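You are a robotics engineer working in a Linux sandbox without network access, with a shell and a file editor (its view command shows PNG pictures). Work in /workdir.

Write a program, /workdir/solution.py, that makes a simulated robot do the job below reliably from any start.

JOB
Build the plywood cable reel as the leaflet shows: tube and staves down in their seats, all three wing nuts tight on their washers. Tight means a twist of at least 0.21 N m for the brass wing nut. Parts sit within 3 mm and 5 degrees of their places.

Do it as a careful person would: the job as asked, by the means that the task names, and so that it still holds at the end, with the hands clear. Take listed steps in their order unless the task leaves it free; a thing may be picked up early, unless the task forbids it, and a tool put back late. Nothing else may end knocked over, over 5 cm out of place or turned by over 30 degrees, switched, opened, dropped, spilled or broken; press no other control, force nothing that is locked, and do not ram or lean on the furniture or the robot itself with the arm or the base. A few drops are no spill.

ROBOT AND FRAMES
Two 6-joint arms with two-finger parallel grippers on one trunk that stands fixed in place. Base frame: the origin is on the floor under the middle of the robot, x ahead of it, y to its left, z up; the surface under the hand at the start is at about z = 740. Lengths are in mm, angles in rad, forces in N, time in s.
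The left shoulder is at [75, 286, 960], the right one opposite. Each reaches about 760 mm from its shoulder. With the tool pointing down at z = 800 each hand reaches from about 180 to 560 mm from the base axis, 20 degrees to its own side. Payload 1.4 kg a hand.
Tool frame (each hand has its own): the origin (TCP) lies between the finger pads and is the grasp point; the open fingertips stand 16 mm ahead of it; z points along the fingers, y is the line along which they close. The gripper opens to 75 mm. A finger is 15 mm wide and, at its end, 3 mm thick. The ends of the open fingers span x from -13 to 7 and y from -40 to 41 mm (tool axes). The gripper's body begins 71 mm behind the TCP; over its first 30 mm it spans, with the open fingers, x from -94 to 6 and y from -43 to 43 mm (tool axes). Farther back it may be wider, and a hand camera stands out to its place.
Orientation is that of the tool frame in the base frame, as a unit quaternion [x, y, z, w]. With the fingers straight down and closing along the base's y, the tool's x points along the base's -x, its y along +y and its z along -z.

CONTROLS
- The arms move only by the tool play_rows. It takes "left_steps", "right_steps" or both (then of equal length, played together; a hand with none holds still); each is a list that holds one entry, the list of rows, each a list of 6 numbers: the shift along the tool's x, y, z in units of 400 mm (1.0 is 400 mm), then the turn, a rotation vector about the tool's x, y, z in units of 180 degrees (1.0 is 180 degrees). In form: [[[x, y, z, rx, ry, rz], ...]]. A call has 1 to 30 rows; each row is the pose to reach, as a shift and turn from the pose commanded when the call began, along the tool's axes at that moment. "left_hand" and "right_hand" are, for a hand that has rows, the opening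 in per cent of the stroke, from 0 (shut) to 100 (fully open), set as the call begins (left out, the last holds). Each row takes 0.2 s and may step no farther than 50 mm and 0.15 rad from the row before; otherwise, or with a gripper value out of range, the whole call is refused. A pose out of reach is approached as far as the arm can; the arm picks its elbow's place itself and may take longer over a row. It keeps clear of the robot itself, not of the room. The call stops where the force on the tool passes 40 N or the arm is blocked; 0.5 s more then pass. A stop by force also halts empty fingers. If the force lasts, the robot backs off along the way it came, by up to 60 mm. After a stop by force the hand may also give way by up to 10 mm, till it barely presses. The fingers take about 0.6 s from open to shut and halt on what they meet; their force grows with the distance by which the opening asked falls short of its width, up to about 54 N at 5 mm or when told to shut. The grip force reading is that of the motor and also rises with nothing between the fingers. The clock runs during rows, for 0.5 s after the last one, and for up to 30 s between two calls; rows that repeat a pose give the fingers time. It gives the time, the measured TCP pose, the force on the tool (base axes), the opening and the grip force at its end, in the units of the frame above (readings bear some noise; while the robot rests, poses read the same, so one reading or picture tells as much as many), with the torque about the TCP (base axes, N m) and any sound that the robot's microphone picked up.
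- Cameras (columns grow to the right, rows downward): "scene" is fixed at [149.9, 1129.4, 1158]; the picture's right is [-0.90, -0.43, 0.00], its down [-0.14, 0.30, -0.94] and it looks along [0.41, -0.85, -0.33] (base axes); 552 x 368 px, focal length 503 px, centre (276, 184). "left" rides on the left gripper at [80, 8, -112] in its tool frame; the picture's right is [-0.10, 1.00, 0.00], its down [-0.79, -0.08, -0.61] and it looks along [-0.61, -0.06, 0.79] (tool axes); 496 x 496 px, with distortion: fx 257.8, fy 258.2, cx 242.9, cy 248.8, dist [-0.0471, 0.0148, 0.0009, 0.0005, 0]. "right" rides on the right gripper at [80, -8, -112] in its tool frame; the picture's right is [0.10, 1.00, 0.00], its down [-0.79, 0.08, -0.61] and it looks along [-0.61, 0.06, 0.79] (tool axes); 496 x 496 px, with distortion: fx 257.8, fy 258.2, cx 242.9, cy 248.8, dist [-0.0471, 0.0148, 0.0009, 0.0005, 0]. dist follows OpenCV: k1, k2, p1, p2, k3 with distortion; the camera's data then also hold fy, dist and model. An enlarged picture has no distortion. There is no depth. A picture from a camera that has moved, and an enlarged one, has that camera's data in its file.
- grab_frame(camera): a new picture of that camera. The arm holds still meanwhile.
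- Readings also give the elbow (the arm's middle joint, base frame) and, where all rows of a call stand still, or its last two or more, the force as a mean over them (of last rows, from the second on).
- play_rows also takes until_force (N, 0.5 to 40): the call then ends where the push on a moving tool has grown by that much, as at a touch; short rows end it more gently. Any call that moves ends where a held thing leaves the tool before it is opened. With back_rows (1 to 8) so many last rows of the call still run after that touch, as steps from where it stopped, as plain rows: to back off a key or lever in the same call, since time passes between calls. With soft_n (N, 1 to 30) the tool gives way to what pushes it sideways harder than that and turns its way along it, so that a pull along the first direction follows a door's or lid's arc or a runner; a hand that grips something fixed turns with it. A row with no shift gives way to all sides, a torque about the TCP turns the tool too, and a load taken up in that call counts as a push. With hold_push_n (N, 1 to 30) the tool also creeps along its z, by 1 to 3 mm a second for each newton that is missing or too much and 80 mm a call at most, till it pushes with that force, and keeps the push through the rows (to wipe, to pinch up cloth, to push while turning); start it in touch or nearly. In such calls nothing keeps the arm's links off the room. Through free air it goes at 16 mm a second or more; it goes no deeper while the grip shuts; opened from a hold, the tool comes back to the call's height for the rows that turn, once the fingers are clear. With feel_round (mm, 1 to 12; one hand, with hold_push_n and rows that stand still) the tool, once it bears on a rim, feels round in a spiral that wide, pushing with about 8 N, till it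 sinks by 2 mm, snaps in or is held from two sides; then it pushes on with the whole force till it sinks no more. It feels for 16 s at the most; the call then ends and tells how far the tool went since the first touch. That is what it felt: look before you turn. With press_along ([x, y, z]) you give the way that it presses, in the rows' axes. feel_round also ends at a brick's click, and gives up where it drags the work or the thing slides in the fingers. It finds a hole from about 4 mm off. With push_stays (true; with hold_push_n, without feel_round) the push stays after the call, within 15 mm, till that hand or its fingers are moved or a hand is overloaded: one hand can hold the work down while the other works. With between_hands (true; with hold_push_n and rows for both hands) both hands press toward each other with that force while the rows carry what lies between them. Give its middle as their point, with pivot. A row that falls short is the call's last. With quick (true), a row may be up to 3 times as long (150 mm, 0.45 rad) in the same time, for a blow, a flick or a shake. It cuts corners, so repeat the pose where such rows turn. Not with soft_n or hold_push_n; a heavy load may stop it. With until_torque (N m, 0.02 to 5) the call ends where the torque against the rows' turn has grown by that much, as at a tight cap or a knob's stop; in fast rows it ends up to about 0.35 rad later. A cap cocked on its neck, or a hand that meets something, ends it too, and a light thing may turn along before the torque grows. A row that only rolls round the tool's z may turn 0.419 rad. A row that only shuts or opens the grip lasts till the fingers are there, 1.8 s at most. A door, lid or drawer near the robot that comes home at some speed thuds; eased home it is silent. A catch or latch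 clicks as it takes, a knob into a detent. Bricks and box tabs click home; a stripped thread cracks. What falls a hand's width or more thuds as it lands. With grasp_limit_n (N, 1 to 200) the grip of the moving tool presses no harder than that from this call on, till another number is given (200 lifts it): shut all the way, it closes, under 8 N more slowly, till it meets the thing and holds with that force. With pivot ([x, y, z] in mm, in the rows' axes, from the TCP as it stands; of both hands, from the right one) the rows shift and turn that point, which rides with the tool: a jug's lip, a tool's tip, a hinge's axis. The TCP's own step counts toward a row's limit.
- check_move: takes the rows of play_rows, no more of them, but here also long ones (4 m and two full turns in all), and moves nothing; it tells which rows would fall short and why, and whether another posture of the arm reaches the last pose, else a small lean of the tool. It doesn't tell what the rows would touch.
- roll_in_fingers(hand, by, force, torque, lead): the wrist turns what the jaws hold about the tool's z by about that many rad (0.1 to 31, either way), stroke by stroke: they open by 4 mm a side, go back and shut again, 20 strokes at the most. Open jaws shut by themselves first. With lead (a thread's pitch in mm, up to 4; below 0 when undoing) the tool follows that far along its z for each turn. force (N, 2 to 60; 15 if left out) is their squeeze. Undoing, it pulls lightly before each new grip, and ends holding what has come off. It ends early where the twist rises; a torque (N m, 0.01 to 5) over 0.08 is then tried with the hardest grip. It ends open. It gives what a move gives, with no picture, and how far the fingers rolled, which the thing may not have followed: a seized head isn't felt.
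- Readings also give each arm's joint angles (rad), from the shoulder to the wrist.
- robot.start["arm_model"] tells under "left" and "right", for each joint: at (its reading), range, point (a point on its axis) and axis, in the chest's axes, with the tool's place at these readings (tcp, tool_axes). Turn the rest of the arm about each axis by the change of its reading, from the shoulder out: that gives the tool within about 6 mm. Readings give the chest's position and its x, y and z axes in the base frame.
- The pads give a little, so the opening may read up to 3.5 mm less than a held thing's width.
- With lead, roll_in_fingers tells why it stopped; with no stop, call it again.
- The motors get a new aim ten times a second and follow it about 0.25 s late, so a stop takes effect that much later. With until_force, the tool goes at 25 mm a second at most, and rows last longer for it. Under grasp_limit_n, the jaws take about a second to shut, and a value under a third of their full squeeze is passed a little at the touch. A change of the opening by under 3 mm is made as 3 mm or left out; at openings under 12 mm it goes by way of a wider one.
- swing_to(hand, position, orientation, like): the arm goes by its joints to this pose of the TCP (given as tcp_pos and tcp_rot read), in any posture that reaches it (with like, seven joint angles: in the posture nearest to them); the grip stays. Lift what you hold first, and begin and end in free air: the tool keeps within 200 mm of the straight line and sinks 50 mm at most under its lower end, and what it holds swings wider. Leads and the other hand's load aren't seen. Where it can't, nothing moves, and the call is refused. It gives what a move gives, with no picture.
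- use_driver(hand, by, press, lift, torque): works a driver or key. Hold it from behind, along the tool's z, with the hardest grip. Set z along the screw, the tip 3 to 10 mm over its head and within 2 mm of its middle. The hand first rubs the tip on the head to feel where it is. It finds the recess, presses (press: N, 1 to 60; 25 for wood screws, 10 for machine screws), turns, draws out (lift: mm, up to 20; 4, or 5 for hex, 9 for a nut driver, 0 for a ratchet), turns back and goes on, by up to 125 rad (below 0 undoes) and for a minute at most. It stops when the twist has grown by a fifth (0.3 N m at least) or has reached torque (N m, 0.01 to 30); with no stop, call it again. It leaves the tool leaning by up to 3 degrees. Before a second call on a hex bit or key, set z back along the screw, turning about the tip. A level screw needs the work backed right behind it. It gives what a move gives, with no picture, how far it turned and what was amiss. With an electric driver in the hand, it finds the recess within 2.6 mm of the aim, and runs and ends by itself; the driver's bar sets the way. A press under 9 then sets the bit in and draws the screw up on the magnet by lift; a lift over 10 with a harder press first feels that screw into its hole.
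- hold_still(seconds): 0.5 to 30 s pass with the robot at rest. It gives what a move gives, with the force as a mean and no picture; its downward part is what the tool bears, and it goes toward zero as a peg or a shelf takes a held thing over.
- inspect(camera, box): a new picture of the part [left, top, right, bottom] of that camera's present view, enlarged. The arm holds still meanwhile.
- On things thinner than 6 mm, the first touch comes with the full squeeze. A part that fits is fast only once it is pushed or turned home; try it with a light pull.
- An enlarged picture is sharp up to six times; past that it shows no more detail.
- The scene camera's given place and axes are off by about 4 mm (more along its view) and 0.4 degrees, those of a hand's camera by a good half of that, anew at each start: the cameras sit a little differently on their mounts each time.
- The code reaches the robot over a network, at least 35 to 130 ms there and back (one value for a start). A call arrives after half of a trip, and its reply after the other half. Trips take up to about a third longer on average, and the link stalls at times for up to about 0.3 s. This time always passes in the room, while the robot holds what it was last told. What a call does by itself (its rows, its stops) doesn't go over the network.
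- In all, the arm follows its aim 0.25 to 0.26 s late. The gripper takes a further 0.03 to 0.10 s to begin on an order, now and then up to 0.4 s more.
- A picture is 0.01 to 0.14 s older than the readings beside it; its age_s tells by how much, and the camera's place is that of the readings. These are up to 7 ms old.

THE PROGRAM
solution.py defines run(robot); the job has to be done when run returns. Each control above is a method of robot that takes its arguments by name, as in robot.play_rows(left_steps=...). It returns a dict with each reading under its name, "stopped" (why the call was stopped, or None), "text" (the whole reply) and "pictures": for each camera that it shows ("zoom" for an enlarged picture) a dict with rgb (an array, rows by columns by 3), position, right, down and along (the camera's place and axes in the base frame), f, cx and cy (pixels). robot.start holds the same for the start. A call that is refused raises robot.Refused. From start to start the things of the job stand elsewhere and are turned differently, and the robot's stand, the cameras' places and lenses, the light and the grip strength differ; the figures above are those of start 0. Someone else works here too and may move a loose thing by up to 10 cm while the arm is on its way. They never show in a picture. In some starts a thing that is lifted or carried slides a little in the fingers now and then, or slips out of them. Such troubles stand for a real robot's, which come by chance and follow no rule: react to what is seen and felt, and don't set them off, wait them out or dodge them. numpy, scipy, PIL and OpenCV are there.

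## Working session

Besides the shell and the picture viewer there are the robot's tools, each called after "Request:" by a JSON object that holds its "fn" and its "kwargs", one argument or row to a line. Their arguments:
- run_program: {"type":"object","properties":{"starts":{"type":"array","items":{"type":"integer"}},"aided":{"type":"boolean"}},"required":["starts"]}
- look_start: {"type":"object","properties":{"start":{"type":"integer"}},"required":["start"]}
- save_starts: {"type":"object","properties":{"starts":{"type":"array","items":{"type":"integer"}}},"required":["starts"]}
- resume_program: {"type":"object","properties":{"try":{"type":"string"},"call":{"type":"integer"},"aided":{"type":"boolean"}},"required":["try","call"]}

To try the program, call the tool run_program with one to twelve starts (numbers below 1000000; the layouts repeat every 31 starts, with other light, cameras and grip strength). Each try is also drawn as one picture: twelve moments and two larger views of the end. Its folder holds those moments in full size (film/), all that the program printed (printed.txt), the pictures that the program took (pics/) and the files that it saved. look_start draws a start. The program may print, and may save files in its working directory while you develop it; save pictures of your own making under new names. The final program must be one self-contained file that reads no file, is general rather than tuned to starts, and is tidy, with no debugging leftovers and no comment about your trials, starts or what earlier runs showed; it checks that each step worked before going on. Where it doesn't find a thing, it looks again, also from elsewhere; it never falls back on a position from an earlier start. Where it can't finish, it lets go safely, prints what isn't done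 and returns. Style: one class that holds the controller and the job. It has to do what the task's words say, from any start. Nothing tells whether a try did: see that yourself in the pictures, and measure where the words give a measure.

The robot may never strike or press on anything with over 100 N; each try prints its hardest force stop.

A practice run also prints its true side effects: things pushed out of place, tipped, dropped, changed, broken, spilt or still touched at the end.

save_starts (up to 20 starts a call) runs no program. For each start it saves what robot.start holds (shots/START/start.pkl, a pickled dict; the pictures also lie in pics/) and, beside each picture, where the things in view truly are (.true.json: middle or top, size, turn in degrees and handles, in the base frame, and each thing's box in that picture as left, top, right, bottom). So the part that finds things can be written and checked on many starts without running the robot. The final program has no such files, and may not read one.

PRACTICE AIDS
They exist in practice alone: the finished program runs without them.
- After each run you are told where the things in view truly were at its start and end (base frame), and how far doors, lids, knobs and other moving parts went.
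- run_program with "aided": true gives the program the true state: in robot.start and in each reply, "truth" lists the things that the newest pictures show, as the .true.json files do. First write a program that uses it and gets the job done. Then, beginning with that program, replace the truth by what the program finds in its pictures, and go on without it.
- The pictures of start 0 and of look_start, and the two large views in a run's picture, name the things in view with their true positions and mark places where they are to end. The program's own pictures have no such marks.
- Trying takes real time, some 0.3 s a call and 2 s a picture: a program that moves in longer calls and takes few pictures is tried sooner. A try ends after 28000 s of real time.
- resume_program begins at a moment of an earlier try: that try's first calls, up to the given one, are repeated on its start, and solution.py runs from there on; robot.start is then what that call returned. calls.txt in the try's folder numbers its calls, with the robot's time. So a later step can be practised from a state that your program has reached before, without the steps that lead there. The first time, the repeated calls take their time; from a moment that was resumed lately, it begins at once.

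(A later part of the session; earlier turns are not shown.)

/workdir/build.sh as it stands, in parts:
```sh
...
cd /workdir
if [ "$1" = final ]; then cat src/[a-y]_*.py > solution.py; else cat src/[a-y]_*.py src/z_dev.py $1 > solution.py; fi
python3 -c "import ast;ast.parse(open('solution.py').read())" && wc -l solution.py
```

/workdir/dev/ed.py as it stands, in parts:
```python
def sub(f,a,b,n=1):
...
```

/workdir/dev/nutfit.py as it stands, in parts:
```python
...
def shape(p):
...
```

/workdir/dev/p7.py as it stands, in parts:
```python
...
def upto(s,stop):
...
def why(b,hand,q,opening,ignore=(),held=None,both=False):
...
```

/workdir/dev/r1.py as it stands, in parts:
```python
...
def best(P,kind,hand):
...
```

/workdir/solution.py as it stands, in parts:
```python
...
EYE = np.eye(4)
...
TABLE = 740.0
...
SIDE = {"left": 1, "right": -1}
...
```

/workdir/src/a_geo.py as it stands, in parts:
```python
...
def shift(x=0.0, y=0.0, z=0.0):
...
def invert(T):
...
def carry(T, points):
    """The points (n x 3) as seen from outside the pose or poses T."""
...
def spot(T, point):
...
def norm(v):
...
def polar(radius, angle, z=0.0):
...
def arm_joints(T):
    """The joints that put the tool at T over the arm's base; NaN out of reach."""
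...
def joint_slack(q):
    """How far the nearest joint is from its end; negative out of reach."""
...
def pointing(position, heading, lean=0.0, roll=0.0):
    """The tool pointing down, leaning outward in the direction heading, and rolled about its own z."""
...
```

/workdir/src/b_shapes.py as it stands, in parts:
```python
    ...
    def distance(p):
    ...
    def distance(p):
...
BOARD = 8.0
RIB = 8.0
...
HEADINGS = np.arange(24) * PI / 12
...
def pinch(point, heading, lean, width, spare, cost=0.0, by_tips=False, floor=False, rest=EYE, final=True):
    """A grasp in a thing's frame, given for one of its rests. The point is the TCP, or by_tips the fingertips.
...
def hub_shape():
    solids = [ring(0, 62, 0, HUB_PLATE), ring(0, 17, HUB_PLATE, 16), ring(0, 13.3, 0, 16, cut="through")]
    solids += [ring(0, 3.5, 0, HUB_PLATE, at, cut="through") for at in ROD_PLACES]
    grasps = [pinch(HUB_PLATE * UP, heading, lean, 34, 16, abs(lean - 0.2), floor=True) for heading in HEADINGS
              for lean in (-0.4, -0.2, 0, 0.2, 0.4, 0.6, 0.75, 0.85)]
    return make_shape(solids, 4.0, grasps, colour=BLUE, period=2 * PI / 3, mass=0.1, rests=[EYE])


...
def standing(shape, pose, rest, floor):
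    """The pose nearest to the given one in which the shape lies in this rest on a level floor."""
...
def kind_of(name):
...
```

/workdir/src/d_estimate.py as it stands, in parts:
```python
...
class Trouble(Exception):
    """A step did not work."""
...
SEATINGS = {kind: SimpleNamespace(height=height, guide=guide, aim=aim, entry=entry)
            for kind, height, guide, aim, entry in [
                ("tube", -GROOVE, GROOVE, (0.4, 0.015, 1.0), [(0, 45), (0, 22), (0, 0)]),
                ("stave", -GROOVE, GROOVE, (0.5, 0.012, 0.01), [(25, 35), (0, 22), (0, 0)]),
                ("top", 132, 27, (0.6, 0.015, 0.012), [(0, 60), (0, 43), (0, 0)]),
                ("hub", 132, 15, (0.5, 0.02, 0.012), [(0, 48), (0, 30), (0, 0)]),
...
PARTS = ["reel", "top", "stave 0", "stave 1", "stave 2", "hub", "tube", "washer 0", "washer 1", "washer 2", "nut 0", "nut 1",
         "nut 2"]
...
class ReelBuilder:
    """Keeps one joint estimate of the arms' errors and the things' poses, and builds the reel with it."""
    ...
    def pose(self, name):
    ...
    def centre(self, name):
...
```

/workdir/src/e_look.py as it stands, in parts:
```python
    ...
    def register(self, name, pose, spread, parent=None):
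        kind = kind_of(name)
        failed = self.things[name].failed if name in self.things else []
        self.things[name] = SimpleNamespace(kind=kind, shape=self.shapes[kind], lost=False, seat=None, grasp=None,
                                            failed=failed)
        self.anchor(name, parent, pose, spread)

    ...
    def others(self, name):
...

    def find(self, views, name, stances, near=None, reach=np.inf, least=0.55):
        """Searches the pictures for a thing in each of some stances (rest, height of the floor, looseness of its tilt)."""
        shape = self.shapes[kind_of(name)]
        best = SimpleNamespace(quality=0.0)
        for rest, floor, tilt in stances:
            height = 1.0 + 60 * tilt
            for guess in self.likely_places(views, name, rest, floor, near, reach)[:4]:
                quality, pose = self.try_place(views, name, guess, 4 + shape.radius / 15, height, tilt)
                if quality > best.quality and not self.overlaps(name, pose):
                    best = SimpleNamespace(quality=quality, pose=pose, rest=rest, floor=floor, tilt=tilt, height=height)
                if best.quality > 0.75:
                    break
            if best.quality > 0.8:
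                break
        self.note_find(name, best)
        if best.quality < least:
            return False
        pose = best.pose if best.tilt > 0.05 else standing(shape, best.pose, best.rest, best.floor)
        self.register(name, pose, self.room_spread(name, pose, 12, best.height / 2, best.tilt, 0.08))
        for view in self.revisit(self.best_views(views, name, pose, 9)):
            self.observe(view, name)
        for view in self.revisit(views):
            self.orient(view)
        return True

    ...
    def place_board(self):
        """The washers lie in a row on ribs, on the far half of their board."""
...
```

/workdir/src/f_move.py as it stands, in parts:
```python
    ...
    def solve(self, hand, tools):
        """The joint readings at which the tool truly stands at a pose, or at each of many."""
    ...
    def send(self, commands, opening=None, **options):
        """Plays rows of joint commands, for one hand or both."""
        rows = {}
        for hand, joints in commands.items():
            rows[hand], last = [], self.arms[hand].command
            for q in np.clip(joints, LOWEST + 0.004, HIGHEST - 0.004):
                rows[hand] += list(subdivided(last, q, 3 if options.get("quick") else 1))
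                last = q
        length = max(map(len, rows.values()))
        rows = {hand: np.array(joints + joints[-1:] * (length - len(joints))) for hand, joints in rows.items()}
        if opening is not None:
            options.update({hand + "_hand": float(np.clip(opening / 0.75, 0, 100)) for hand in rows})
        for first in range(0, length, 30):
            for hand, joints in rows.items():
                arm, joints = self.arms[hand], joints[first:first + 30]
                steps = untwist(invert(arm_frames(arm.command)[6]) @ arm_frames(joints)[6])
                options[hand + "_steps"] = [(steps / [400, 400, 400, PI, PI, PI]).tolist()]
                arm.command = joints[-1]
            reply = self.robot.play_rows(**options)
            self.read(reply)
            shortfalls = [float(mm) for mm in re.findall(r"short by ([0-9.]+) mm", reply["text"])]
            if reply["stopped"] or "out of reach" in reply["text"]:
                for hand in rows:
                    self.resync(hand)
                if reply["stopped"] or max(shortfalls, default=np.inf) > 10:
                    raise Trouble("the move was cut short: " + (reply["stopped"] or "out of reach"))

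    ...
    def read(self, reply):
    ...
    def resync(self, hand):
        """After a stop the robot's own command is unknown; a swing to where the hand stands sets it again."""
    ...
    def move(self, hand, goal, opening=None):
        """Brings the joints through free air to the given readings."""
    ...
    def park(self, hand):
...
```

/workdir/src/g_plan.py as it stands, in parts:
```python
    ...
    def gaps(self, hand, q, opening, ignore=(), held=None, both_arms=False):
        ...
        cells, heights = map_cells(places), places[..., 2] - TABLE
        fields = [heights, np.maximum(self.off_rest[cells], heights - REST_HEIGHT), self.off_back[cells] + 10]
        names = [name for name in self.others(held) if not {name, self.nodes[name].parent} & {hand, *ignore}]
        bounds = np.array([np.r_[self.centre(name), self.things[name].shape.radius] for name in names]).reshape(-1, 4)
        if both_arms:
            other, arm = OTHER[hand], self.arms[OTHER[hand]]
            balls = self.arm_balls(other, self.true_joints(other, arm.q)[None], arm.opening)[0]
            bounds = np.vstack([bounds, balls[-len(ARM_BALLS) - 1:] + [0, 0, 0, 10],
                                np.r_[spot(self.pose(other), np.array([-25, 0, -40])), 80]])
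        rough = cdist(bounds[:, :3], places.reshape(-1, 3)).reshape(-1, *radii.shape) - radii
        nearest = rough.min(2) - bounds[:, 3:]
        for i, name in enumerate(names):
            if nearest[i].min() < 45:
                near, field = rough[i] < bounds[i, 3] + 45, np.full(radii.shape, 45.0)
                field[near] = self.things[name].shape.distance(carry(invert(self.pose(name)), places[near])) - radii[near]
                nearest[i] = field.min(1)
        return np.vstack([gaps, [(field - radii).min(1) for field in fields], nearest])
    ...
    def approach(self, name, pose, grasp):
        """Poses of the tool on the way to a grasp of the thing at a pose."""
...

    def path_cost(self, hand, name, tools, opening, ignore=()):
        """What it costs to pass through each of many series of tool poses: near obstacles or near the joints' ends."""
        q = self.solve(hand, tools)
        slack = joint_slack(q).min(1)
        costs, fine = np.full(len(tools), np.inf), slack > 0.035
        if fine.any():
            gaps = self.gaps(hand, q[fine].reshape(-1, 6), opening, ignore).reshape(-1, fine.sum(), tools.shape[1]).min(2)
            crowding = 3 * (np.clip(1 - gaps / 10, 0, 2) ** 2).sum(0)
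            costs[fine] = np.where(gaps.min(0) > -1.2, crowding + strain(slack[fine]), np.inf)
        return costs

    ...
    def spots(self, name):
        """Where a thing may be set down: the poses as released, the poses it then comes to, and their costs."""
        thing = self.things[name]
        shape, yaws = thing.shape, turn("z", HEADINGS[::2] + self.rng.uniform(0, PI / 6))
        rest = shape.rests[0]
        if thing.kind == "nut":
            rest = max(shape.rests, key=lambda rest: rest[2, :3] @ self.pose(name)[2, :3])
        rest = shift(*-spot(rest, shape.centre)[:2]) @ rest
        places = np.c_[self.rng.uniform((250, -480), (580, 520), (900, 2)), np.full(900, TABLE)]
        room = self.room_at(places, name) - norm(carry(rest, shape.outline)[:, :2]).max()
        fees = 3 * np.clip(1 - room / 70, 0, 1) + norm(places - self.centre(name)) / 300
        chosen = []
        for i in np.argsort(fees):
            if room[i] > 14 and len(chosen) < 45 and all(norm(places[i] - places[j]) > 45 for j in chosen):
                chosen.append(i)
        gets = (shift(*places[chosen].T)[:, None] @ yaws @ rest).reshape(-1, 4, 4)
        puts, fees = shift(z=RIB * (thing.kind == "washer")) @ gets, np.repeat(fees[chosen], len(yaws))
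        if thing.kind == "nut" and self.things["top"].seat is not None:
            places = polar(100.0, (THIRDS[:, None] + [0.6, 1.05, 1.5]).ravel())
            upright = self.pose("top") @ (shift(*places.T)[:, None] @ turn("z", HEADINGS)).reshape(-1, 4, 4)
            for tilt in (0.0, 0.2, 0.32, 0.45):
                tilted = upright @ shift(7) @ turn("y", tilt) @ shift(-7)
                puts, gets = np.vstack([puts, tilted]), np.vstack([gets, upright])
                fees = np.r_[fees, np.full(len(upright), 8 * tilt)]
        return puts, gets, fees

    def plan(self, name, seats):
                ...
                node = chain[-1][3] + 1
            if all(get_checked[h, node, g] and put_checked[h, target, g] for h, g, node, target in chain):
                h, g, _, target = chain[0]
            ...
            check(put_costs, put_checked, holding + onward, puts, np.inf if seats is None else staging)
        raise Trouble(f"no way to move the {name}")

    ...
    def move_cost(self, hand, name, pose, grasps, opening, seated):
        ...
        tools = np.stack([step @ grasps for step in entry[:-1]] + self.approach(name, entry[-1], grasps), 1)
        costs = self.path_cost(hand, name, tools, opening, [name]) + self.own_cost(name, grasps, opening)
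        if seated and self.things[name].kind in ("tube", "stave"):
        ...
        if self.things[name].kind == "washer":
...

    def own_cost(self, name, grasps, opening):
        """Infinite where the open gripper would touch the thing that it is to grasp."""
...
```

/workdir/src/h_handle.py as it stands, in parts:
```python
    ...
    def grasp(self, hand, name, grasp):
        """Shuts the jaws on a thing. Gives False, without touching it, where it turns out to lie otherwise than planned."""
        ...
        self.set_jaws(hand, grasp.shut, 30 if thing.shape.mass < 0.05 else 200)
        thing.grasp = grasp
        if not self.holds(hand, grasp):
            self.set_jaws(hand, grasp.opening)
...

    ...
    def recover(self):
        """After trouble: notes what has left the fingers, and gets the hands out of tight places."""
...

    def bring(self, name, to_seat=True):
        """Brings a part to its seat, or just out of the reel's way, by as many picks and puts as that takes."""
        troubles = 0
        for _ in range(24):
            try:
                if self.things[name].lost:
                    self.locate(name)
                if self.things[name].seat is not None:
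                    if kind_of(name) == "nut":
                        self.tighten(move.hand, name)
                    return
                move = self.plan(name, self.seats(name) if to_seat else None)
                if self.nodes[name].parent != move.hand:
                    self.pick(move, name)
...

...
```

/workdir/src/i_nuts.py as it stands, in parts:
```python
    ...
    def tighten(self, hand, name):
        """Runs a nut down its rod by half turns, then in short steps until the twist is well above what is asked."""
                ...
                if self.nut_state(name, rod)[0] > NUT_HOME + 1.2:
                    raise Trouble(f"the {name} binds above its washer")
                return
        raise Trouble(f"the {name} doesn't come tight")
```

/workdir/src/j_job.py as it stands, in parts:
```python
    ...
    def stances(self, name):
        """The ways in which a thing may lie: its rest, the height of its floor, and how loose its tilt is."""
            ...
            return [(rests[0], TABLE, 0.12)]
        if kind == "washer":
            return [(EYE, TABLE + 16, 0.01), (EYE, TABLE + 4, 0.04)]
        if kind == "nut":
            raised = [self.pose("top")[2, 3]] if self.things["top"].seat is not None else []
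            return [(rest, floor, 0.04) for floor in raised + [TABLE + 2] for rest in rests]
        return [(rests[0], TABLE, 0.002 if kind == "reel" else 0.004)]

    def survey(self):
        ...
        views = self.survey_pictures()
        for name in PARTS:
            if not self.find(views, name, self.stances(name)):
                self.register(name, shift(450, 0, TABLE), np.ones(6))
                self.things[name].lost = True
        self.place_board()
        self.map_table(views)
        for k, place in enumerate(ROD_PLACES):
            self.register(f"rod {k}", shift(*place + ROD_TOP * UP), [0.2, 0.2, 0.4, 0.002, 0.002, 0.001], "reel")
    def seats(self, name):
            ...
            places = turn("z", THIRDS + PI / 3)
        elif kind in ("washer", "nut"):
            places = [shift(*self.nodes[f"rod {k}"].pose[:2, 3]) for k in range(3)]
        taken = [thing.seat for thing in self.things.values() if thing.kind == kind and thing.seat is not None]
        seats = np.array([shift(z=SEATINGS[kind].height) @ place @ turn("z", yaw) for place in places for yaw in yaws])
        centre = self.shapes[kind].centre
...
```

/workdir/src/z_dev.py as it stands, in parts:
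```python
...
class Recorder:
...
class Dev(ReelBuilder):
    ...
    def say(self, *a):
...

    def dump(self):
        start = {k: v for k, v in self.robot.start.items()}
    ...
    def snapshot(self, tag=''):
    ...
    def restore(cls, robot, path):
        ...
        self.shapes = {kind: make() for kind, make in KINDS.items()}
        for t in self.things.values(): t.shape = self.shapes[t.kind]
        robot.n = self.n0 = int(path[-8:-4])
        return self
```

```bash
cd /workdir; sed -i 's/np.array(\[-25, 0, -40\])), 80\]/np.array([-30, 0, -45])), 92]/' src/g_plan.py; cat > /tmp/q1.py <<'E'
exec(open('/workdir/dev/p7.py').read())
for z in (756,860):
  for lean in (0,0.3,0.55,0.75,0.85,1.0,1.2,1.4,1.57):
    r=np.arange(400,800,2.); T=np.array([pointing((x,0,z-960),0,lean) for x in r]); sl=joint_slack(arm_joints(T))
    print(z,lean,[r[sl>m].max() if (sl>m).any() else 0 for m in (0,0.035,0.1,0.3)], arm_joints(T[sl>0][-1]))
b=upto(10,'hub'); nm='hub'; G=b.things[nm].shape.grasps; P=np.array([g.pose for g in G]); print(b.centre(nm), b.nodes['right base'].pose[:3,3], b.arms['right'].errors[0])
for i,g in enumerate(G):
    q=b.solve('right',np.array(b.approach(nm,b.pose(nm),g.pose)))
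    if np.isfinite(q).any(): print(i,i%8,joint_slack(q),q[-1],[why(b,'right',x,g.opening,[nm]) for x in q if np.isfinite(x).all()][-1:])
b=upto(11,'stave 2'); nm='stave 2'; G=b.things[nm].shape.grasps; print(b.centre(nm), np.degrees(np.arctan2(b.pose(nm)[1,0],b.pose(nm)[0,0])))
for h in SIDE:
  for i,g in enumerate(G):
    q=b.solve(h,np.array(b.approach(nm,b.pose(nm),g.pose)))
    if joint_slack(q).min()>-0.1: print(h,i,joint_slack(q),q[-1],[why(b,h,x,g.opening,[nm]) for x in q if np.isfinite(x).all()][-1:],b.own_cost(nm,g.pose[None],g.opening))
E
OMP_NUM_THREADS=1 python3 /tmp/q1.py
```

```text
756 0 [np.float64(488.0), np.float64(486.0), np.float64(484.0), np.float64(474.0)] [ 0.    1.4  -1.12  1.29  0.    0.  ]
756 0.3 [np.float64(560.0), np.float64(558.0), np.float64(556.0), np.float64(546.0)] [ 0.    1.38 -1.09  0.98  0.    0.  ]
756 0.55 [np.float64(620.0), np.float64(618.0), np.float64(616.0), np.float64(606.0)] [ 0.    1.41 -1.09  0.7   0.    0.  ]
756 0.75 [np.float64(664.0), np.float64(662.0), np.float64(660.0), np.float64(650.0)] [ 0.    1.45 -1.09  0.46  0.    0.  ]
756 0.85 [np.float64(684.0), np.float64(682.0), np.float64(680.0), np.float64(670.0)] [ 0.    1.48 -1.09  0.34  0.    0.  ]
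756 1.0 [np.float64(710.0), np.float64(708.0), np.float64(706.0), np.float64(696.0)] [ 0.    1.53 -1.1   0.14  0.    0.  ]
756 1.2 [np.float64(734.0), np.float64(734.0), np.float64(732.0), np.float64(720.0)] [ 0.    1.59 -1.06 -0.16  0.    0.  ]
756 1.4 [np.float64(748.0), np.float64(746.0), np.float64(744.0), np.float64(734.0)] [ 0.    1.69 -1.1  -0.42  0.    0.  ]
756 1.57 [np.float64(748.0), np.float64(746.0), np.float64(744.0), np.float64(732.0)] [ 0.    1.78 -1.12 -0.67  0.    0.  ]
860 0 [np.float64(468.0), np.float64(468.0), np.float64(464.0), np.float64(432.0)] [ 0.    1.16 -1.06  1.47  0.    0.  ]
860 0.3 [np.float64(542.0), np.float64(540.0), np.float64(538.0), np.float64(526.0)] [ 0.    1.18 -1.11  1.2   0.    0.  ]
860 0.55 [np.float64(604.0), np.float64(604.0), np.float64(600.0), np.float64(590.0)] [ 0.    1.2  -1.08  0.9   0.    0.  ]
860 0.75 [np.float64(652.0), np.float64(652.0), np.float64(650.0), np.float64(638.0)] [ 0.    1.23 -1.06  0.65  0.    0.  ]
860 0.85 [np.float64(676.0), np.float64(674.0), np.float64(672.0), np.float64(662.0)] [ 0.    1.28 -1.1   0.54  0.    0.  ]
860 1.0 [np.float64(706.0), np.float64(706.0), np.float64(704.0), np.float64(692.0)] [ 0.    1.31 -1.07  0.33  0.    0.  ]
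860 1.2 [np.float64(740.0), np.float64(738.0), np.float64(736.0), np.float64(726.0)] [ 0.    1.4  -1.1   0.07  0.    0.  ]
860 1.4 [np.float64(762.0), np.float64(760.0), np.float64(758.0), np.float64(748.0)] [ 0.    1.49 -1.1  -0.22  0.    0.  ]
860 1.57 [np.float64(770.0), np.float64(768.0), np.float64(766.0), np.float64(756.0)] [ 0.    1.57 -1.1  -0.47  0.    0.  ]
[718.82 -44.8  742.34] [  57.58 -300.37  960.22] [-0.01  0.01 -0.   -0.02  0.04 -0.01]
0 0 [-1. -1. -1.] [ 0.37   nan   nan   nan -0.   -0.04] []
1 1 [-1. -1. -1.] [ 0.37   nan   nan   nan  0.01 -0.04] []
2 2 [-1. -1. -1.] [ 0.37   nan   nan   nan  0.01 -0.04] []
3 3 [-1. -1. -1.] [ 0.37   nan   nan   nan  0.02 -0.04] []
4 4 [-1. -1. -1.] [ 0.37   nan   nan   nan  0.03 -0.03] []
5 5 [-1. -1. -1.] [ 0.36   nan   nan   nan  0.04 -0.03] []
6 6 [-1. -1. -1.] [ 0.36   nan   nan   nan  0.04 -0.02] []
7 7 [ 0.08 -1.   -1.  ] [ 0.36   nan   nan   nan  0.04 -0.02] ['table:48 nut 2:59 board:78']
8 0 [-1. -1. -1.] [ 0.41   nan   nan   nan -0.09 -0.25] []
9 1 [-1. -1. -1.] [ 0.4    nan   nan   nan -0.04 -0.27] []
10 2 [-1. -1. -1.] [ 0.39   nan   nan   nan  0.01 -0.28] []
11 3 [-1. -1. -1.] [ 0.37   nan   nan   nan  0.07 -0.29] []
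12 4 [-1. -1. -1.] [ 0.36   nan   nan   nan  0.13 -0.28] []
13 5 [-1. -1. -1.] [ 0.34   nan   nan   nan  0.19 -0.27] []
14 6 [-1. -1. -1.] [ 0.33   nan   nan   nan  0.24 -0.25] []
15 7 [-1. -1. -1.] [ 0.32   nan   nan   nan  0.27 -0.23] []
16 0 [-1. -1. -1.] [ 0.44   nan   nan   nan -0.17 -0.46] []
17 1 [-1. -1. -1.] [ 0.42   nan   nan   nan -0.08 -0.5 ] []
18 2 [-1. -1. -1.] [ 0.4    nan   nan   nan  0.01 -0.53] []
19 3 [-1. -1. -1.] [ 0.37   nan   nan   nan  0.12 -0.55] []
20 4 [-1. -1. -1.] [ 0.35   nan   nan   nan  0.23 -0.54] []
21 5 [-1. -1. -1.] [ 0.32   nan   nan   nan  0.34 -0.52] []
22 6 [-1. -1. -1.] [ 0.29   nan   nan   nan  0.43 -0.49] []
23 7 [-1. -1. -1.] [ 0.28   nan   nan   nan  0.48 -0.46] []
24 0 [-1. -1. -1.] [ 0.47   nan   nan   nan -0.25 -0.69] []
25 1 [-1. -1. -1.] [ 0.44   nan   nan   nan -0.12 -0.74] []
26 2 [-1. -1. -1.] [ 0.41   nan   nan   nan  0.01 -0.78] []
27 3 [-1. -1. -1.] [ 0.38   nan   nan   nan  0.16 -0.8 ] []
28 4 [-1. -1. -1.] [ 0.34   nan   nan   nan  0.31 -0.81] []
29 5 [-1. -1. -1.] [ 0.3    nan   nan   nan  0.47 -0.79] []
30 6 [-1. -1. -1.] [ 0.27   nan   nan   nan  0.59 -0.76] []
31 7 [-1. -1. -1.] [ 0.25   nan   nan   nan  0.66 -0.73] []
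32 0 [-1. -1. -1.] [ 0.49   nan   nan   nan -0.31 -0.92] []
33 1 [-1. -1. -1.] [ 0.46   nan   nan   nan -0.15 -0.99] []
34 2 [-1. -1. -1.] [ 0.42   nan   nan   nan  0.01 -1.03] []
35 3 [-1. -1. -1.] [ 0.38   nan   nan   nan  0.19 -1.07] []
36 4 [-1. -1. -1.] [ 0.33   nan   nan   nan  0.37 -1.09] []
37 5 [-1. -1. -1.] [ 0.29   nan   nan   nan  0.56 -1.09] []
38 6 [-1. -1. -1.] [ 0.25   nan   nan   nan  0.7  -1.08] []
39 7 [-1. -1. -1.] [ 0.23   nan   nan   nan  0.8  -1.07] []
40 0 [-1. -1. -1.] [ 0.51   nan   nan   nan -0.36 -1.18] []
41 1 [-1. -1. -1.] [ 0.47   nan   nan   nan -0.17 -1.24] []
42 2 [-1. -1. -1.] [ 0.43   nan   nan   nan  0.01 -1.29] []
43 3 [-1. -1. -1.] [ 0.38   nan   nan   nan  0.21 -1.33] []
44 4 [-1. -1. -1.] [ 0.33   nan   nan   nan  0.41 -1.37] []
45 5 [-1. -1. -1.] [ 0.28   nan   nan   nan  0.61 -1.41] []
46 6 [-1. -1. -1.] [ 0.24   nan   nan   nan  0.76 -1.44] []
47 7 [-1. -1. -1.] [ 0.22   nan   nan   nan  0.86 -1.46] []
48 0 [-1. -1. -1.] [ 0.52   nan   nan   nan -0.38 -1.45] []
49 1 [-1. -1. -1.] [ 0.48   nan   nan   nan -0.18 -1.5 ] []
50 2 [-1. -1. -1.] [ 0.43   nan   nan   nan  0.01 -1.55] []
51 3 [-1. -1. -1.] [ 0.38   nan   nan   nan  0.21 -1.6 ] []
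52 4 [-1. -1. -1.] [ 0.33   nan   nan   nan  0.41 -1.66] []
53 5 [-1. -1. -1.] [ 0.28   nan   nan   nan  0.61 -1.73] []
54 6 [-1. -1. -1.] [ 0.24   nan   nan   nan  0.75 -1.79] []
55 7 [-1. -1. -1.] [ 0.22   nan   nan   nan  0.84 -1.85] []
56 0 [-1. -1. -1.] [ 0.52   nan   nan   nan -0.38 -1.73] []
57 1 [-1. -1. -1.] [ 0.48   nan   nan   nan -0.18 -1.77] []
58 2 [-1. -1. -1.] [ 0.43   nan   nan   nan  0.01 -1.81] []
59 3 [-1. -1. -1.] [ 0.38   nan   nan   nan  0.21 -1.87] []
60 4 [-1. -1. -1.] [ 0.33   nan   nan   nan  0.39 -1.94] []
61 5 [-1. -1. -1.] [ 0.29   nan   nan   nan  0.56 -2.03] []
62 6 [-1. -1. -1.] [ 0.25   nan   nan   nan  0.68 -2.12] []
63 7 [-1. -1. -1.] [ 0.23   nan   nan   nan  0.76 -2.19] []
64 0 [-1. -1. -1.] [ 0.51   nan   nan   nan -0.35 -2.02] []
65 1 [-1. -1. -1.] [ 0.47   nan   nan   nan -0.16 -2.04] []
66 2 [-1. -1. -1.] [ 0.42   nan   nan   nan  0.01 -2.08] []
67 3 [-1. -1. -1.] [ 0.38   nan   nan   nan  0.18 -2.13] []
68 4 [-1. -1. -1.] [ 0.34   nan   nan   nan  0.34 -2.21] []
69 5 [-1. -1. -1.] [ 0.3    nan   nan   nan  0.48 -2.3 ] []
70 6 [-1. -1. -1.] [ 0.27   nan   nan   nan  0.58 -2.39] []
71 7 [-1. -1. -1.] [ 0.25   nan   nan   nan  0.63 -2.46] []
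72 0 [-1. -1. -1.] [ 0.49   nan   nan   nan -0.29 -2.31] []
73 1 [-1. -1. -1.] [ 0.45   nan   nan   nan -0.13 -2.32] []
74 2 [-1. -1. -1.] [ 0.41   nan   nan   nan  0.01 -2.35] []
75 3 [-1. -1. -1.] [ 0.38   nan   nan   nan  0.15 -2.4 ] []
76 4 [-1. -1. -1.] [ 0.34   nan   nan   nan  0.27 -2.47] []
77 5 [-1. -1. -1.] [ 0.31   nan   nan   nan  0.38 -2.55] []
78 6 [-1. -1. -1.] [ 0.29   nan   nan   nan  0.45 -2.63] []
79 7 [-1. -1. -1.] [ 0.28   nan   nan   nan  0.49 -2.68] []
80 0 [-1. -1. -1.] [ 0.45   nan   nan   nan -0.2  -2.61] []
81 1 [-1. -1. -1.] [ 0.42   nan   nan   nan -0.09 -2.61] []
82 2 [-1. -1. -1.] [ 0.4    nan   nan   nan  0.01 -2.63] []
83 3 [-1. -1. -1.] [ 0.37   nan   nan   nan  0.11 -2.66] []
84 4 [-1. -1. -1.] [ 0.35   nan   nan   nan  0.19 -2.71] []
85 5 [-1. -1. -1.] [ 0.33   nan   nan   nan  0.26 -2.77] []
86 6 [-1. -1. -1.] [ 0.32   nan   nan   nan  0.3  -2.82] []
87 7 [-1. -1. -1.] [ 0.31   nan   nan   nan  0.32 -2.86] []
88 0 [-1. -1. -1.] [ 0.41   nan   nan   nan -0.09 -2.89] []
89 1 [-1. -1. -1.] [ 0.4    nan   nan   nan -0.04 -2.89] []
90 2 [-1. -1. -1.] [ 0.38   nan   nan   nan  0.01 -2.9 ] []
91 3 [-1. -1. -1.] [ 0.37   nan   nan   nan  0.06 -2.92] []
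92 4 [-1. -1. -1.] [ 0.36   nan   nan   nan  0.1  -2.95] []
93 5 [-1. -1. -1.] [ 0.35   nan   nan   nan  0.13 -2.98] []
94 6 [-1. -1. -1.] [ 0.34   nan   nan   nan  0.14 -3.  ] []
95 7 [-1. -1. -1.] [ 0.34   nan   nan   nan  0.15 -3.02] []
96 0 [-1. -1. -1.] [0.36  nan  nan  nan 0.03 3.1 ] []
97 1 [-1. -1. -1.] [0.36  nan  nan  nan 0.02 3.1 ] []
98 2 [-1. -1. -1.] [0.37  nan  nan  nan 0.01 3.1 ] []
99 3 [-1. -1. -1.] [0.37  nan  nan  nan 0.01 3.1 ] []
100 4 [-1. -1. -1.] [ 0.37   nan   nan   nan -0.    3.1 ] []
101 5 [-1. -1. -1.] [ 0.37   nan   nan   nan -0.01  3.1 ] []
102 6 [-1. -1. -1.] [ 0.37   nan   nan   nan -0.01  3.11] []
103 7 [-1. -1. -1.] [ 0.37   nan   nan   nan -0.02  3.11] []
104 0 [-1. -1. -1.] [0.32  nan  nan  nan 0.15 2.82] []
105 1 [-1. -1. -1.] [0.33  nan  nan  nan 0.08 2.81] []
106 2 [-1. -1. -1.] [0.35  nan  nan  nan 0.01 2.82] []
107 3 [-1. -1. -1.] [ 0.36   nan   nan   nan -0.05  2.84] []
108 4 [-1. -1. -1.] [ 0.38   nan   nan   nan -0.1   2.87] []
109 5 [-1. -1. -1.] [ 0.39   nan   nan   nan -0.14  2.9 ] []
110 6 [-1. -1. -1.] [ 0.4    nan   nan   nan -0.17  2.93] []
111 7 [-1. -1. -1.] [ 0.41   nan   nan   nan -0.19  2.96] []
112 0 [-1. -1. -1.] [0.27  nan  nan  nan 0.25 2.53] []
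113 1 [-1. -1. -1.] [0.3   nan  nan  nan 0.13 2.53] []
114 2 [-1. -1. -1.] [0.33  nan  nan  nan 0.01 2.54] []
115 3 [-1. -1. -1.] [ 0.36   nan   nan   nan -0.09  2.58] []
116 4 [-1. -1. -1.] [ 0.39   nan   nan   nan -0.19  2.63] []
117 5 [-1. -1. -1.] [ 0.41   nan   nan   nan -0.27  2.69] []
118 6 [-1. -1. -1.] [ 0.43   nan   nan   nan -0.32  2.75] []
119 7 [-1. -1. -1.] [ 0.44   nan   nan   nan -0.35  2.79] []
120 0 [-1. -1. -1.] [0.24  nan  nan  nan 0.33 2.23] []
121 1 [-1. -1. -1.] [0.28  nan  nan  nan 0.17 2.24] []
122 2 [-1. -1. -1.] [0.32  nan  nan  nan 0.01 2.27] []
123 3 [-1. -1. -1.] [ 0.36   nan   nan   nan -0.13  2.32] []
124 4 [-1. -1. -1.] [ 0.4    nan   nan   nan -0.27  2.38] []
125 5 [-1. -1. -1.] [ 0.43   nan   nan   nan -0.39  2.47] []
126 6 [-1. -1. -1.] [ 0.45   nan   nan   nan -0.47  2.54] []
127 7 [-1. -1. -1.] [ 0.47   nan   nan   nan -0.51  2.6 ] []
128 0 [-1. -1. -1.] [0.22  nan  nan  nan 0.39 1.94] []
129 1 [-1. -1. -1.] [0.27  nan  nan  nan 0.2  1.96] []
130 2 [-1. -1. -1.] [0.31  nan  nan  nan 0.01 2.  ] []
131 3 [-1. -1. -1.] [ 0.36   nan   nan   nan -0.16  2.05] []
132 4 [-1. -1. -1.] [ 0.4    nan   nan   nan -0.33  2.12] []
133 5 [-1. -1. -1.] [ 0.44   nan   nan   nan -0.48  2.21] []
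134 6 [-1. -1. -1.] [ 0.47   nan   nan   nan -0.59  2.3 ] []
135 7 [-1. -1. -1.] [ 0.49   nan   nan   nan -0.65  2.37] []
136 0 [-1. -1. -1.] [0.22  nan  nan  nan 0.41 1.65] []
137 1 [-1. -1. -1.] [0.26  nan  nan  nan 0.21 1.69] []
138 2 [-1. -1. -1.] [0.31  nan  nan  nan 0.01 1.73] []
139 3 [-1. -1. -1.] [ 0.36   nan   nan   nan -0.18  1.79] []
140 4 [-1. -1. -1.] [ 0.41   nan   nan   nan -0.37  1.85] []
141 5 [-1. -1. -1.] [ 0.45   nan   nan   nan -0.55  1.93] []
142 6 [-1. -1. -1.] [ 0.49   nan   nan   nan -0.68  2.02] []
143 7 [-1. -1. -1.] [ 0.51   nan   nan   nan -0.76  2.08] []
144 0 [-1. -1. -1.] [0.22  nan  nan  nan 0.4  1.36] []
145 1 [-1. -1. -1.] [0.26  nan  nan  nan 0.21 1.42] []
146 2 [-1. -1. -1.] [0.31  nan  nan  nan 0.01 1.47] []
147 3 [-1. -1. -1.] [ 0.36   nan   nan   nan -0.19  1.52] []
148 4 [-1. -1. -1.] [ 0.41   nan   nan   nan -0.39  1.57] []
149 5 [-1. -1. -1.] [ 0.46   nan   nan   nan -0.58  1.63] []
150 6 [-1. -1. -1.] [ 0.49   nan   nan   nan -0.73  1.69] []
151 7 [-1. -1. -1.] [ 0.52   nan   nan   nan -0.83  1.73] []
152 0 [-1. -1. -1.] [0.23  nan  nan  nan 0.37 1.1 ] []
153 1 [-1. -1. -1.] [0.27  nan  nan  nan 0.2  1.16] []
154 2 [-1. -1. -1.] [0.31  nan  nan  nan 0.01 1.21] []
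155 3 [-1. -1. -1.] [ 0.36   nan   nan   nan -0.18  1.25] []
156 4 [-1. -1. -1.] [ 0.41   nan   nan   nan -0.37  1.29] []
157 5 [-1. -1. -1.] [ 0.46   nan   nan   nan -0.57  1.32] []
158 6 [-1. -1. -1.] [ 0.49   nan   nan   nan -0.72  1.33] []
159 7 [-1. -1. -1.] [ 0.51   nan   nan   nan -0.82  1.34] []
160 0 [-1. -1. -1.] [0.25  nan  nan  nan 0.32 0.85] []
161 1 [-1. -1. -1.] [0.28  nan  nan  nan 0.17 0.91] []
162 2 [-1. -1. -1.] [0.32  nan  nan  nan 0.01 0.96] []
163 3 [-1. -1. -1.] [ 0.36   nan   nan   nan -0.15  0.99] []
164 4 [-1. -1. -1.] [ 0.4    nan   nan   nan -0.33  1.01] []
165 5 [-1. -1. -1.] [ 0.45   nan   nan   nan -0.51  1.01] []
166 6 [-1. -1. -1.] [ 0.48   nan   nan   nan -0.65  0.99] []
167 7 [-1. -1. -1.] [ 0.5    nan   nan   nan -0.74  0.98] []
168 0 [-1. -1. -1.] [0.28  nan  nan  nan 0.25 0.61] []
169 1 [-1. -1. -1.] [0.3   nan  nan  nan 0.14 0.67] []
170 2 [-1. -1. -1.] [0.33  nan  nan  nan 0.01 0.71] []
171 3 [-1. -1. -1.] [ 0.36   nan   nan   nan -0.12  0.73] []
172 4 [-1. -1. -1.] [ 0.4    nan   nan   nan -0.26  0.74] []
173 5 [-1. -1. -1.] [ 0.43   nan   nan   nan -0.41  0.72] []
174 6 [-1. -1. -1.] [ 0.46   nan   nan   nan -0.52  0.69] []
175 7 [-1. -1. -1.] [ 0.48   nan   nan   nan -0.59  0.66] []
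176 0 [-1. -1. -1.] [0.31  nan  nan  nan 0.17 0.39] []
177 1 [-1. -1. -1.] [0.32  nan  nan  nan 0.1  0.43] []
178 2 [-1. -1. -1.] [0.34  nan  nan  nan 0.01 0.46] []
179 3 [-1. -1. -1.] [ 0.36   nan   nan   nan -0.08  0.47] []
180 4 [-1. -1. -1.] [ 0.39   nan   nan   nan -0.18  0.47] []
181 5 [-1. -1. -1.] [ 0.41   nan   nan   nan -0.28  0.46] []
182 6 [-1. -1. -1.] [ 0.43   nan   nan   nan -0.35  0.43] []
183 7 [-1. -1. -1.] [ 0.45   nan   nan   nan -0.4   0.41] []
184 0 [-1. -1. -1.] [0.34  nan  nan  nan 0.09 0.17] []
185 1 [-1. -1. -1.] [0.35  nan  nan  nan 0.05 0.19] []
186 2 [-1. -1. -1.] [0.36  nan  nan  nan 0.01 0.21] []
187 3 [-1. -1. -1.] [ 0.37   nan   nan   nan -0.03  0.22] []
188 4 [-1. -1. -1.] [ 0.38   nan   nan   nan -0.08  0.22] []
189 5 [-1. -1. -1.] [ 0.39   nan   nan   nan -0.13  0.21] []
190 6 [-1. -1. -1.] [ 0.4    nan   nan   nan -0.16  0.2 ] []
191 7 [-0.09 -1.   -1.  ] [ 0.41   nan   nan   nan -0.19  0.19] ['table:48 board:49 ribs:58']
[ 726.78 -208.57  803.17] 172.1886933617429
```

```bash
cd /workdir; cat > /tmp/e2.py <<'E'
import sys; sys.path.insert(0,'/workdir/dev')
from ed import sub
sub('src/b_shapes.py','''              for lean in (-0.4, -0.2, 0, 0.2, 0.4, 0.6, 0.75, 0.85)]
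''','''              for lean in (-0.4, -0.2, 0, 0.2, 0.4, 0.6, 0.75, 0.85)]
    grasps += [pinch(polar(-3, heading, 7), heading, 0.95, 34, 16, 4.0, by_tips=True) for heading in HEADINGS]
''')
sub('src/e_look.py','''    def find(self, views''','''    def floor_under(self, name, place):
        """The height of the known surface next below a place."""
        heights = np.arange(TABLE, place[2] + 4, 0.5)
        points = np.c_[np.tile(place[:2], (len(heights), 1)), heights]
        solid = np.zeros(len(heights), bool)
        for other in self.others(name):
            if self.things[other].kind in ("board", "reel", "top", "hub") or other == "ribs" and kind_of(name) == "washer":
                solid |= self.things[other].shape.distance(carry(invert(self.pose(other)), points)) < 0.3
        return heights[solid].max(initial=TABLE)

    def find(self, views''')
sub('src/e_look.py','''        pose = best.pose if best.tilt > 0.05 else standing(shape, best.pose, best.rest, best.floor)
''','''        if shape.radius < 30 and "board" in self.things:
            best.floor = self.floor_under(name, np.r_[spot(best.pose, shape.centre)[:2], best.floor + 3])
        pose = best.pose if best.tilt > 0.05 else standing(shape, best.pose, best.rest, best.floor)
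''')
sub('src/j_job.py','''        if kind == "washer":
            return [(EYE, TABLE + 16, 0.01), (EYE, TABLE + 4, 0.04)]
        if kind == "nut":
            raised = [self.pose("top")[2, 3]] if self.things["top"].seat is not None else []
            return [(rest, floor, 0.04) for floor in raised + [TABLE + 2] for rest in rests]
''','''        if kind in ("washer", "nut"):
            floors = [TABLE + 2, TABLE + 10] + [self.pose("top")[2, 3] + 1] * (self.things["top"].seat is not None)
            return [(EYE, TABLE + BOARD + RIB, 0.01)] * (kind == "washer") + [(rest, floor, 0.04) for floor in floors for rest in rests]
''')
sub('src/j_job.py','''        for name in PARTS:
            if not self.find(views, name, self.stances(name)):
                self.register(name, shift(450, 0, TABLE), np.ones(6))
                self.things[name].lost = True
        self.place_board()
''','''        for name in PARTS:
            if not self.find(views, name, self.stances(name)):
                self.register(name, shift(450, 0, TABLE), np.ones(6))
                self.things[name].lost = True
            if name == "washer 2":
                self.place_board()
''')
s=open('src/j_job.py').read().rstrip('\n')+'''

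    def shaded(self, name):
        """Whether neither hand could get at a thing once the top flange is on."""
        self.register("top shadow", shift(z=SEATINGS["top"].height), np.full(6, 1e-3), "reel")
        pose, gone = self.pose(name), [other for other in PARTS if other != "reel"]
        grasps = [grasp for grasp in self.things[name].shape.grasps if pose[2, :3] @ grasp.up > 0.97]
        tools = np.stack(self.approach(name, pose, np.array([grasp.pose for grasp in grasps])), 1)
        cost = min(self.path_cost(hand, tools, grasps[-1].opening, gone).min() for hand in SIDE)
        del self.things["top shadow"]
        return cost > 9

    def clear_shade(self):
        """Moves the nuts that the finished reel would put out of reach."""
        for name in self.others(None):
            if kind_of(name) == "nut" and self.shaded(name):
                try:
                    self.bring(name, to_seat=False)
                except Trouble as trouble:
                    print(trouble)

    def do_step(self, kind):
        """Mounts all parts of a kind, the nearest first. One that gives trouble is tried again after the others."""
        names = sorted((name for name in PARTS if kind_of(name) == kind), key=lambda name: self.centre(name)[0])
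        for last_round in (False, True):
            for name in names:
                if not self.done(name):
                    try:
                        self.bring(name)
                    except Trouble as trouble:
                        if last_round or any(arm.held for arm in self.arms.values()):
                            raise
                        print(trouble)

    def done(self, name):
        thing = self.things[name]
        return thing.seat is not None and (thing.kind != "nut" or thing.tight)

    def finish(self):
        """Sets down what is still in a hand and takes both hands clear."""
        for hand, arm in self.arms.items():
            try:
                self.recover()
                if arm.held:
                    self.bring(arm.held, to_seat=False)
                self.park(hand)
            except Trouble as trouble:
                print(trouble)

    def build(self):
        try:
            self.survey()
            self.station_reel()
            self.clear_shade()
            for kind in SEATINGS:
                self.do_step(kind)
        except Trouble as trouble:
            print(trouble)
        self.finish()
        undone = [name for name in PARTS[1:] if name not in self.things or not self.done(name)]
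        print("not done: " + ", ".join(undone) if undone else "the reel is built and its nuts are tight")


def run(robot):
    ReelBuilder(robot).build()
'''
open('src/j_job.py','w').write(s)
sub('src/g_plan.py','def path_cost(self, hand, name, tools,','def path_cost(self, hand, tools,')
sub('src/g_plan.py','self.path_cost(hand, name, ','self.path_cost(hand, ',0)
sub('src/e_look.py','lost=False, seat=None, grasp=None,\n                                            failed=failed)','lost=False, seat=None, grasp=None,\n                                            hand=None, tight=False, failed=failed)')
sub('src/h_handle.py','''                if self.things[name].seat is not None:
                    if kind_of(name) == "nut":
                        self.tighten(move.hand, name)
                    return
''','''                if self.done(name):
                    return
                if self.things[name].seat is not None:
                    self.tighten(self.things[name].hand, name)
                    continue
''')
sub('src/h_handle.py','''        thing.grasp = grasp
''','''        thing.grasp, thing.hand = grasp, hand
''')
sub('src/i_nuts.py','''                    raise Trouble(f"the {name} binds above its washer")
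                return
''','''                    raise Trouble(f"the {name} binds above its washer")
                thing.tight = True
                return
''')
sub('src/g_plan.py','''        raise Trouble(f"no way to move the {name}")''','''        thing.lost = holder not in SIDE
        raise Trouble(f"no way to move the {name}")''')
sub('src/g_plan.py','''        fees = 3 * np.clip(1 - room / 70, 0, 1) + norm(places - self.centre(name)) / 300
''','''        if shape.radius < 30:
            station = self.centre("reel")[:2] if self.kept is None else self.kept[1]
            room = np.minimum(room, norm(places[:, :2] - station) - 200)
        fees = 3 * np.clip(1 - room / 70, 0, 1) + norm(places - self.centre(name)) / 300
''')
sub('src/f_move.py','''            reply = self.robot.play_rows(**options)
''','''            try:
                reply = self.robot.play_rows(**options)
            except self.robot.Refused as refusal:
                for hand in rows:
                    self.resync(hand)
                raise Trouble(f"the move was refused: {refusal}")
''')
sub('src/z_dev.py','''    def dump(self):''','''    def bring(self, name, to_seat=True):
        try:
            super().bring(name, to_seat)
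        finally:
            self.snapshot(); self.say('END', name, 'done' if self.done(name) else ''); self.dump()

    def survey(self):
        super().survey(); self.snapshot(); self.say('survey', ' '.join('%s:%.2f' % f for f in self.finds if f[1] < 0.7))

    def station_reel(self):
        super().station_reel(); self.snapshot(); self.say('stationed', self.centre('reel').round())

    def dump(self):''')
sub('src/z_dev.py','''        for t in self.things.values(): t.shape = self.shapes[t.kind]
''','''        for t in self.things.values():
            t.shape = self.shapes[t.kind]
            for k, v in dict(hand='left', tight=False, failed=[]).items(): vars(t).setdefault(k, v)
''')
E
python3 /tmp/e2.py; cat > dev/t_all.py <<'E'
def run(robot):
    b = Dev(Recorder(robot))
    try:
        b.build()
    except Exception:
        traceback.print_exc(limit=-4)
    finally:
        b.dump()
E
cat > dev/t_survey.py <<'E'
def run(robot):
    b = Dev(Recorder(robot))
    try:
        b.survey()
    except Exception:
        traceback.print_exc(limit=-4)
    finally:
        b.dump()
E
cat dev/p4.py; ./build.sh dev/t_survey.py; df -h /workdir | tail -1; du -sh runs
```

```text
exec(open('/workdir/dev/replay.py').read())
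for s in map(int,sys.argv[1:]):
    b=Dev(Recorder(Replay(glob.glob(f'/workdir/runs/01[012]_start{s}')[0]))); t0=time.time(); b.survey()
    os.makedirs(f'/workdir/snaps/{s}',exist_ok=True); os.chdir(f'/workdir/snaps/{s}'); os.system('rm -f *.pkl'); pickle_n=b.robot.n; b.say=lambda *a:None; st=b.__dict__.pop('say'); b.snapshot()
    print(s,round(time.time()-t0),[f for f in b.finds if f[1]<0.75],compare(b,truth(s)) if 0 else '',b.centre('reel').round(),b.choose_station())
2346 solution.py
/dev/vda        252G  1.7G   80G   3% /
164M	runs
```

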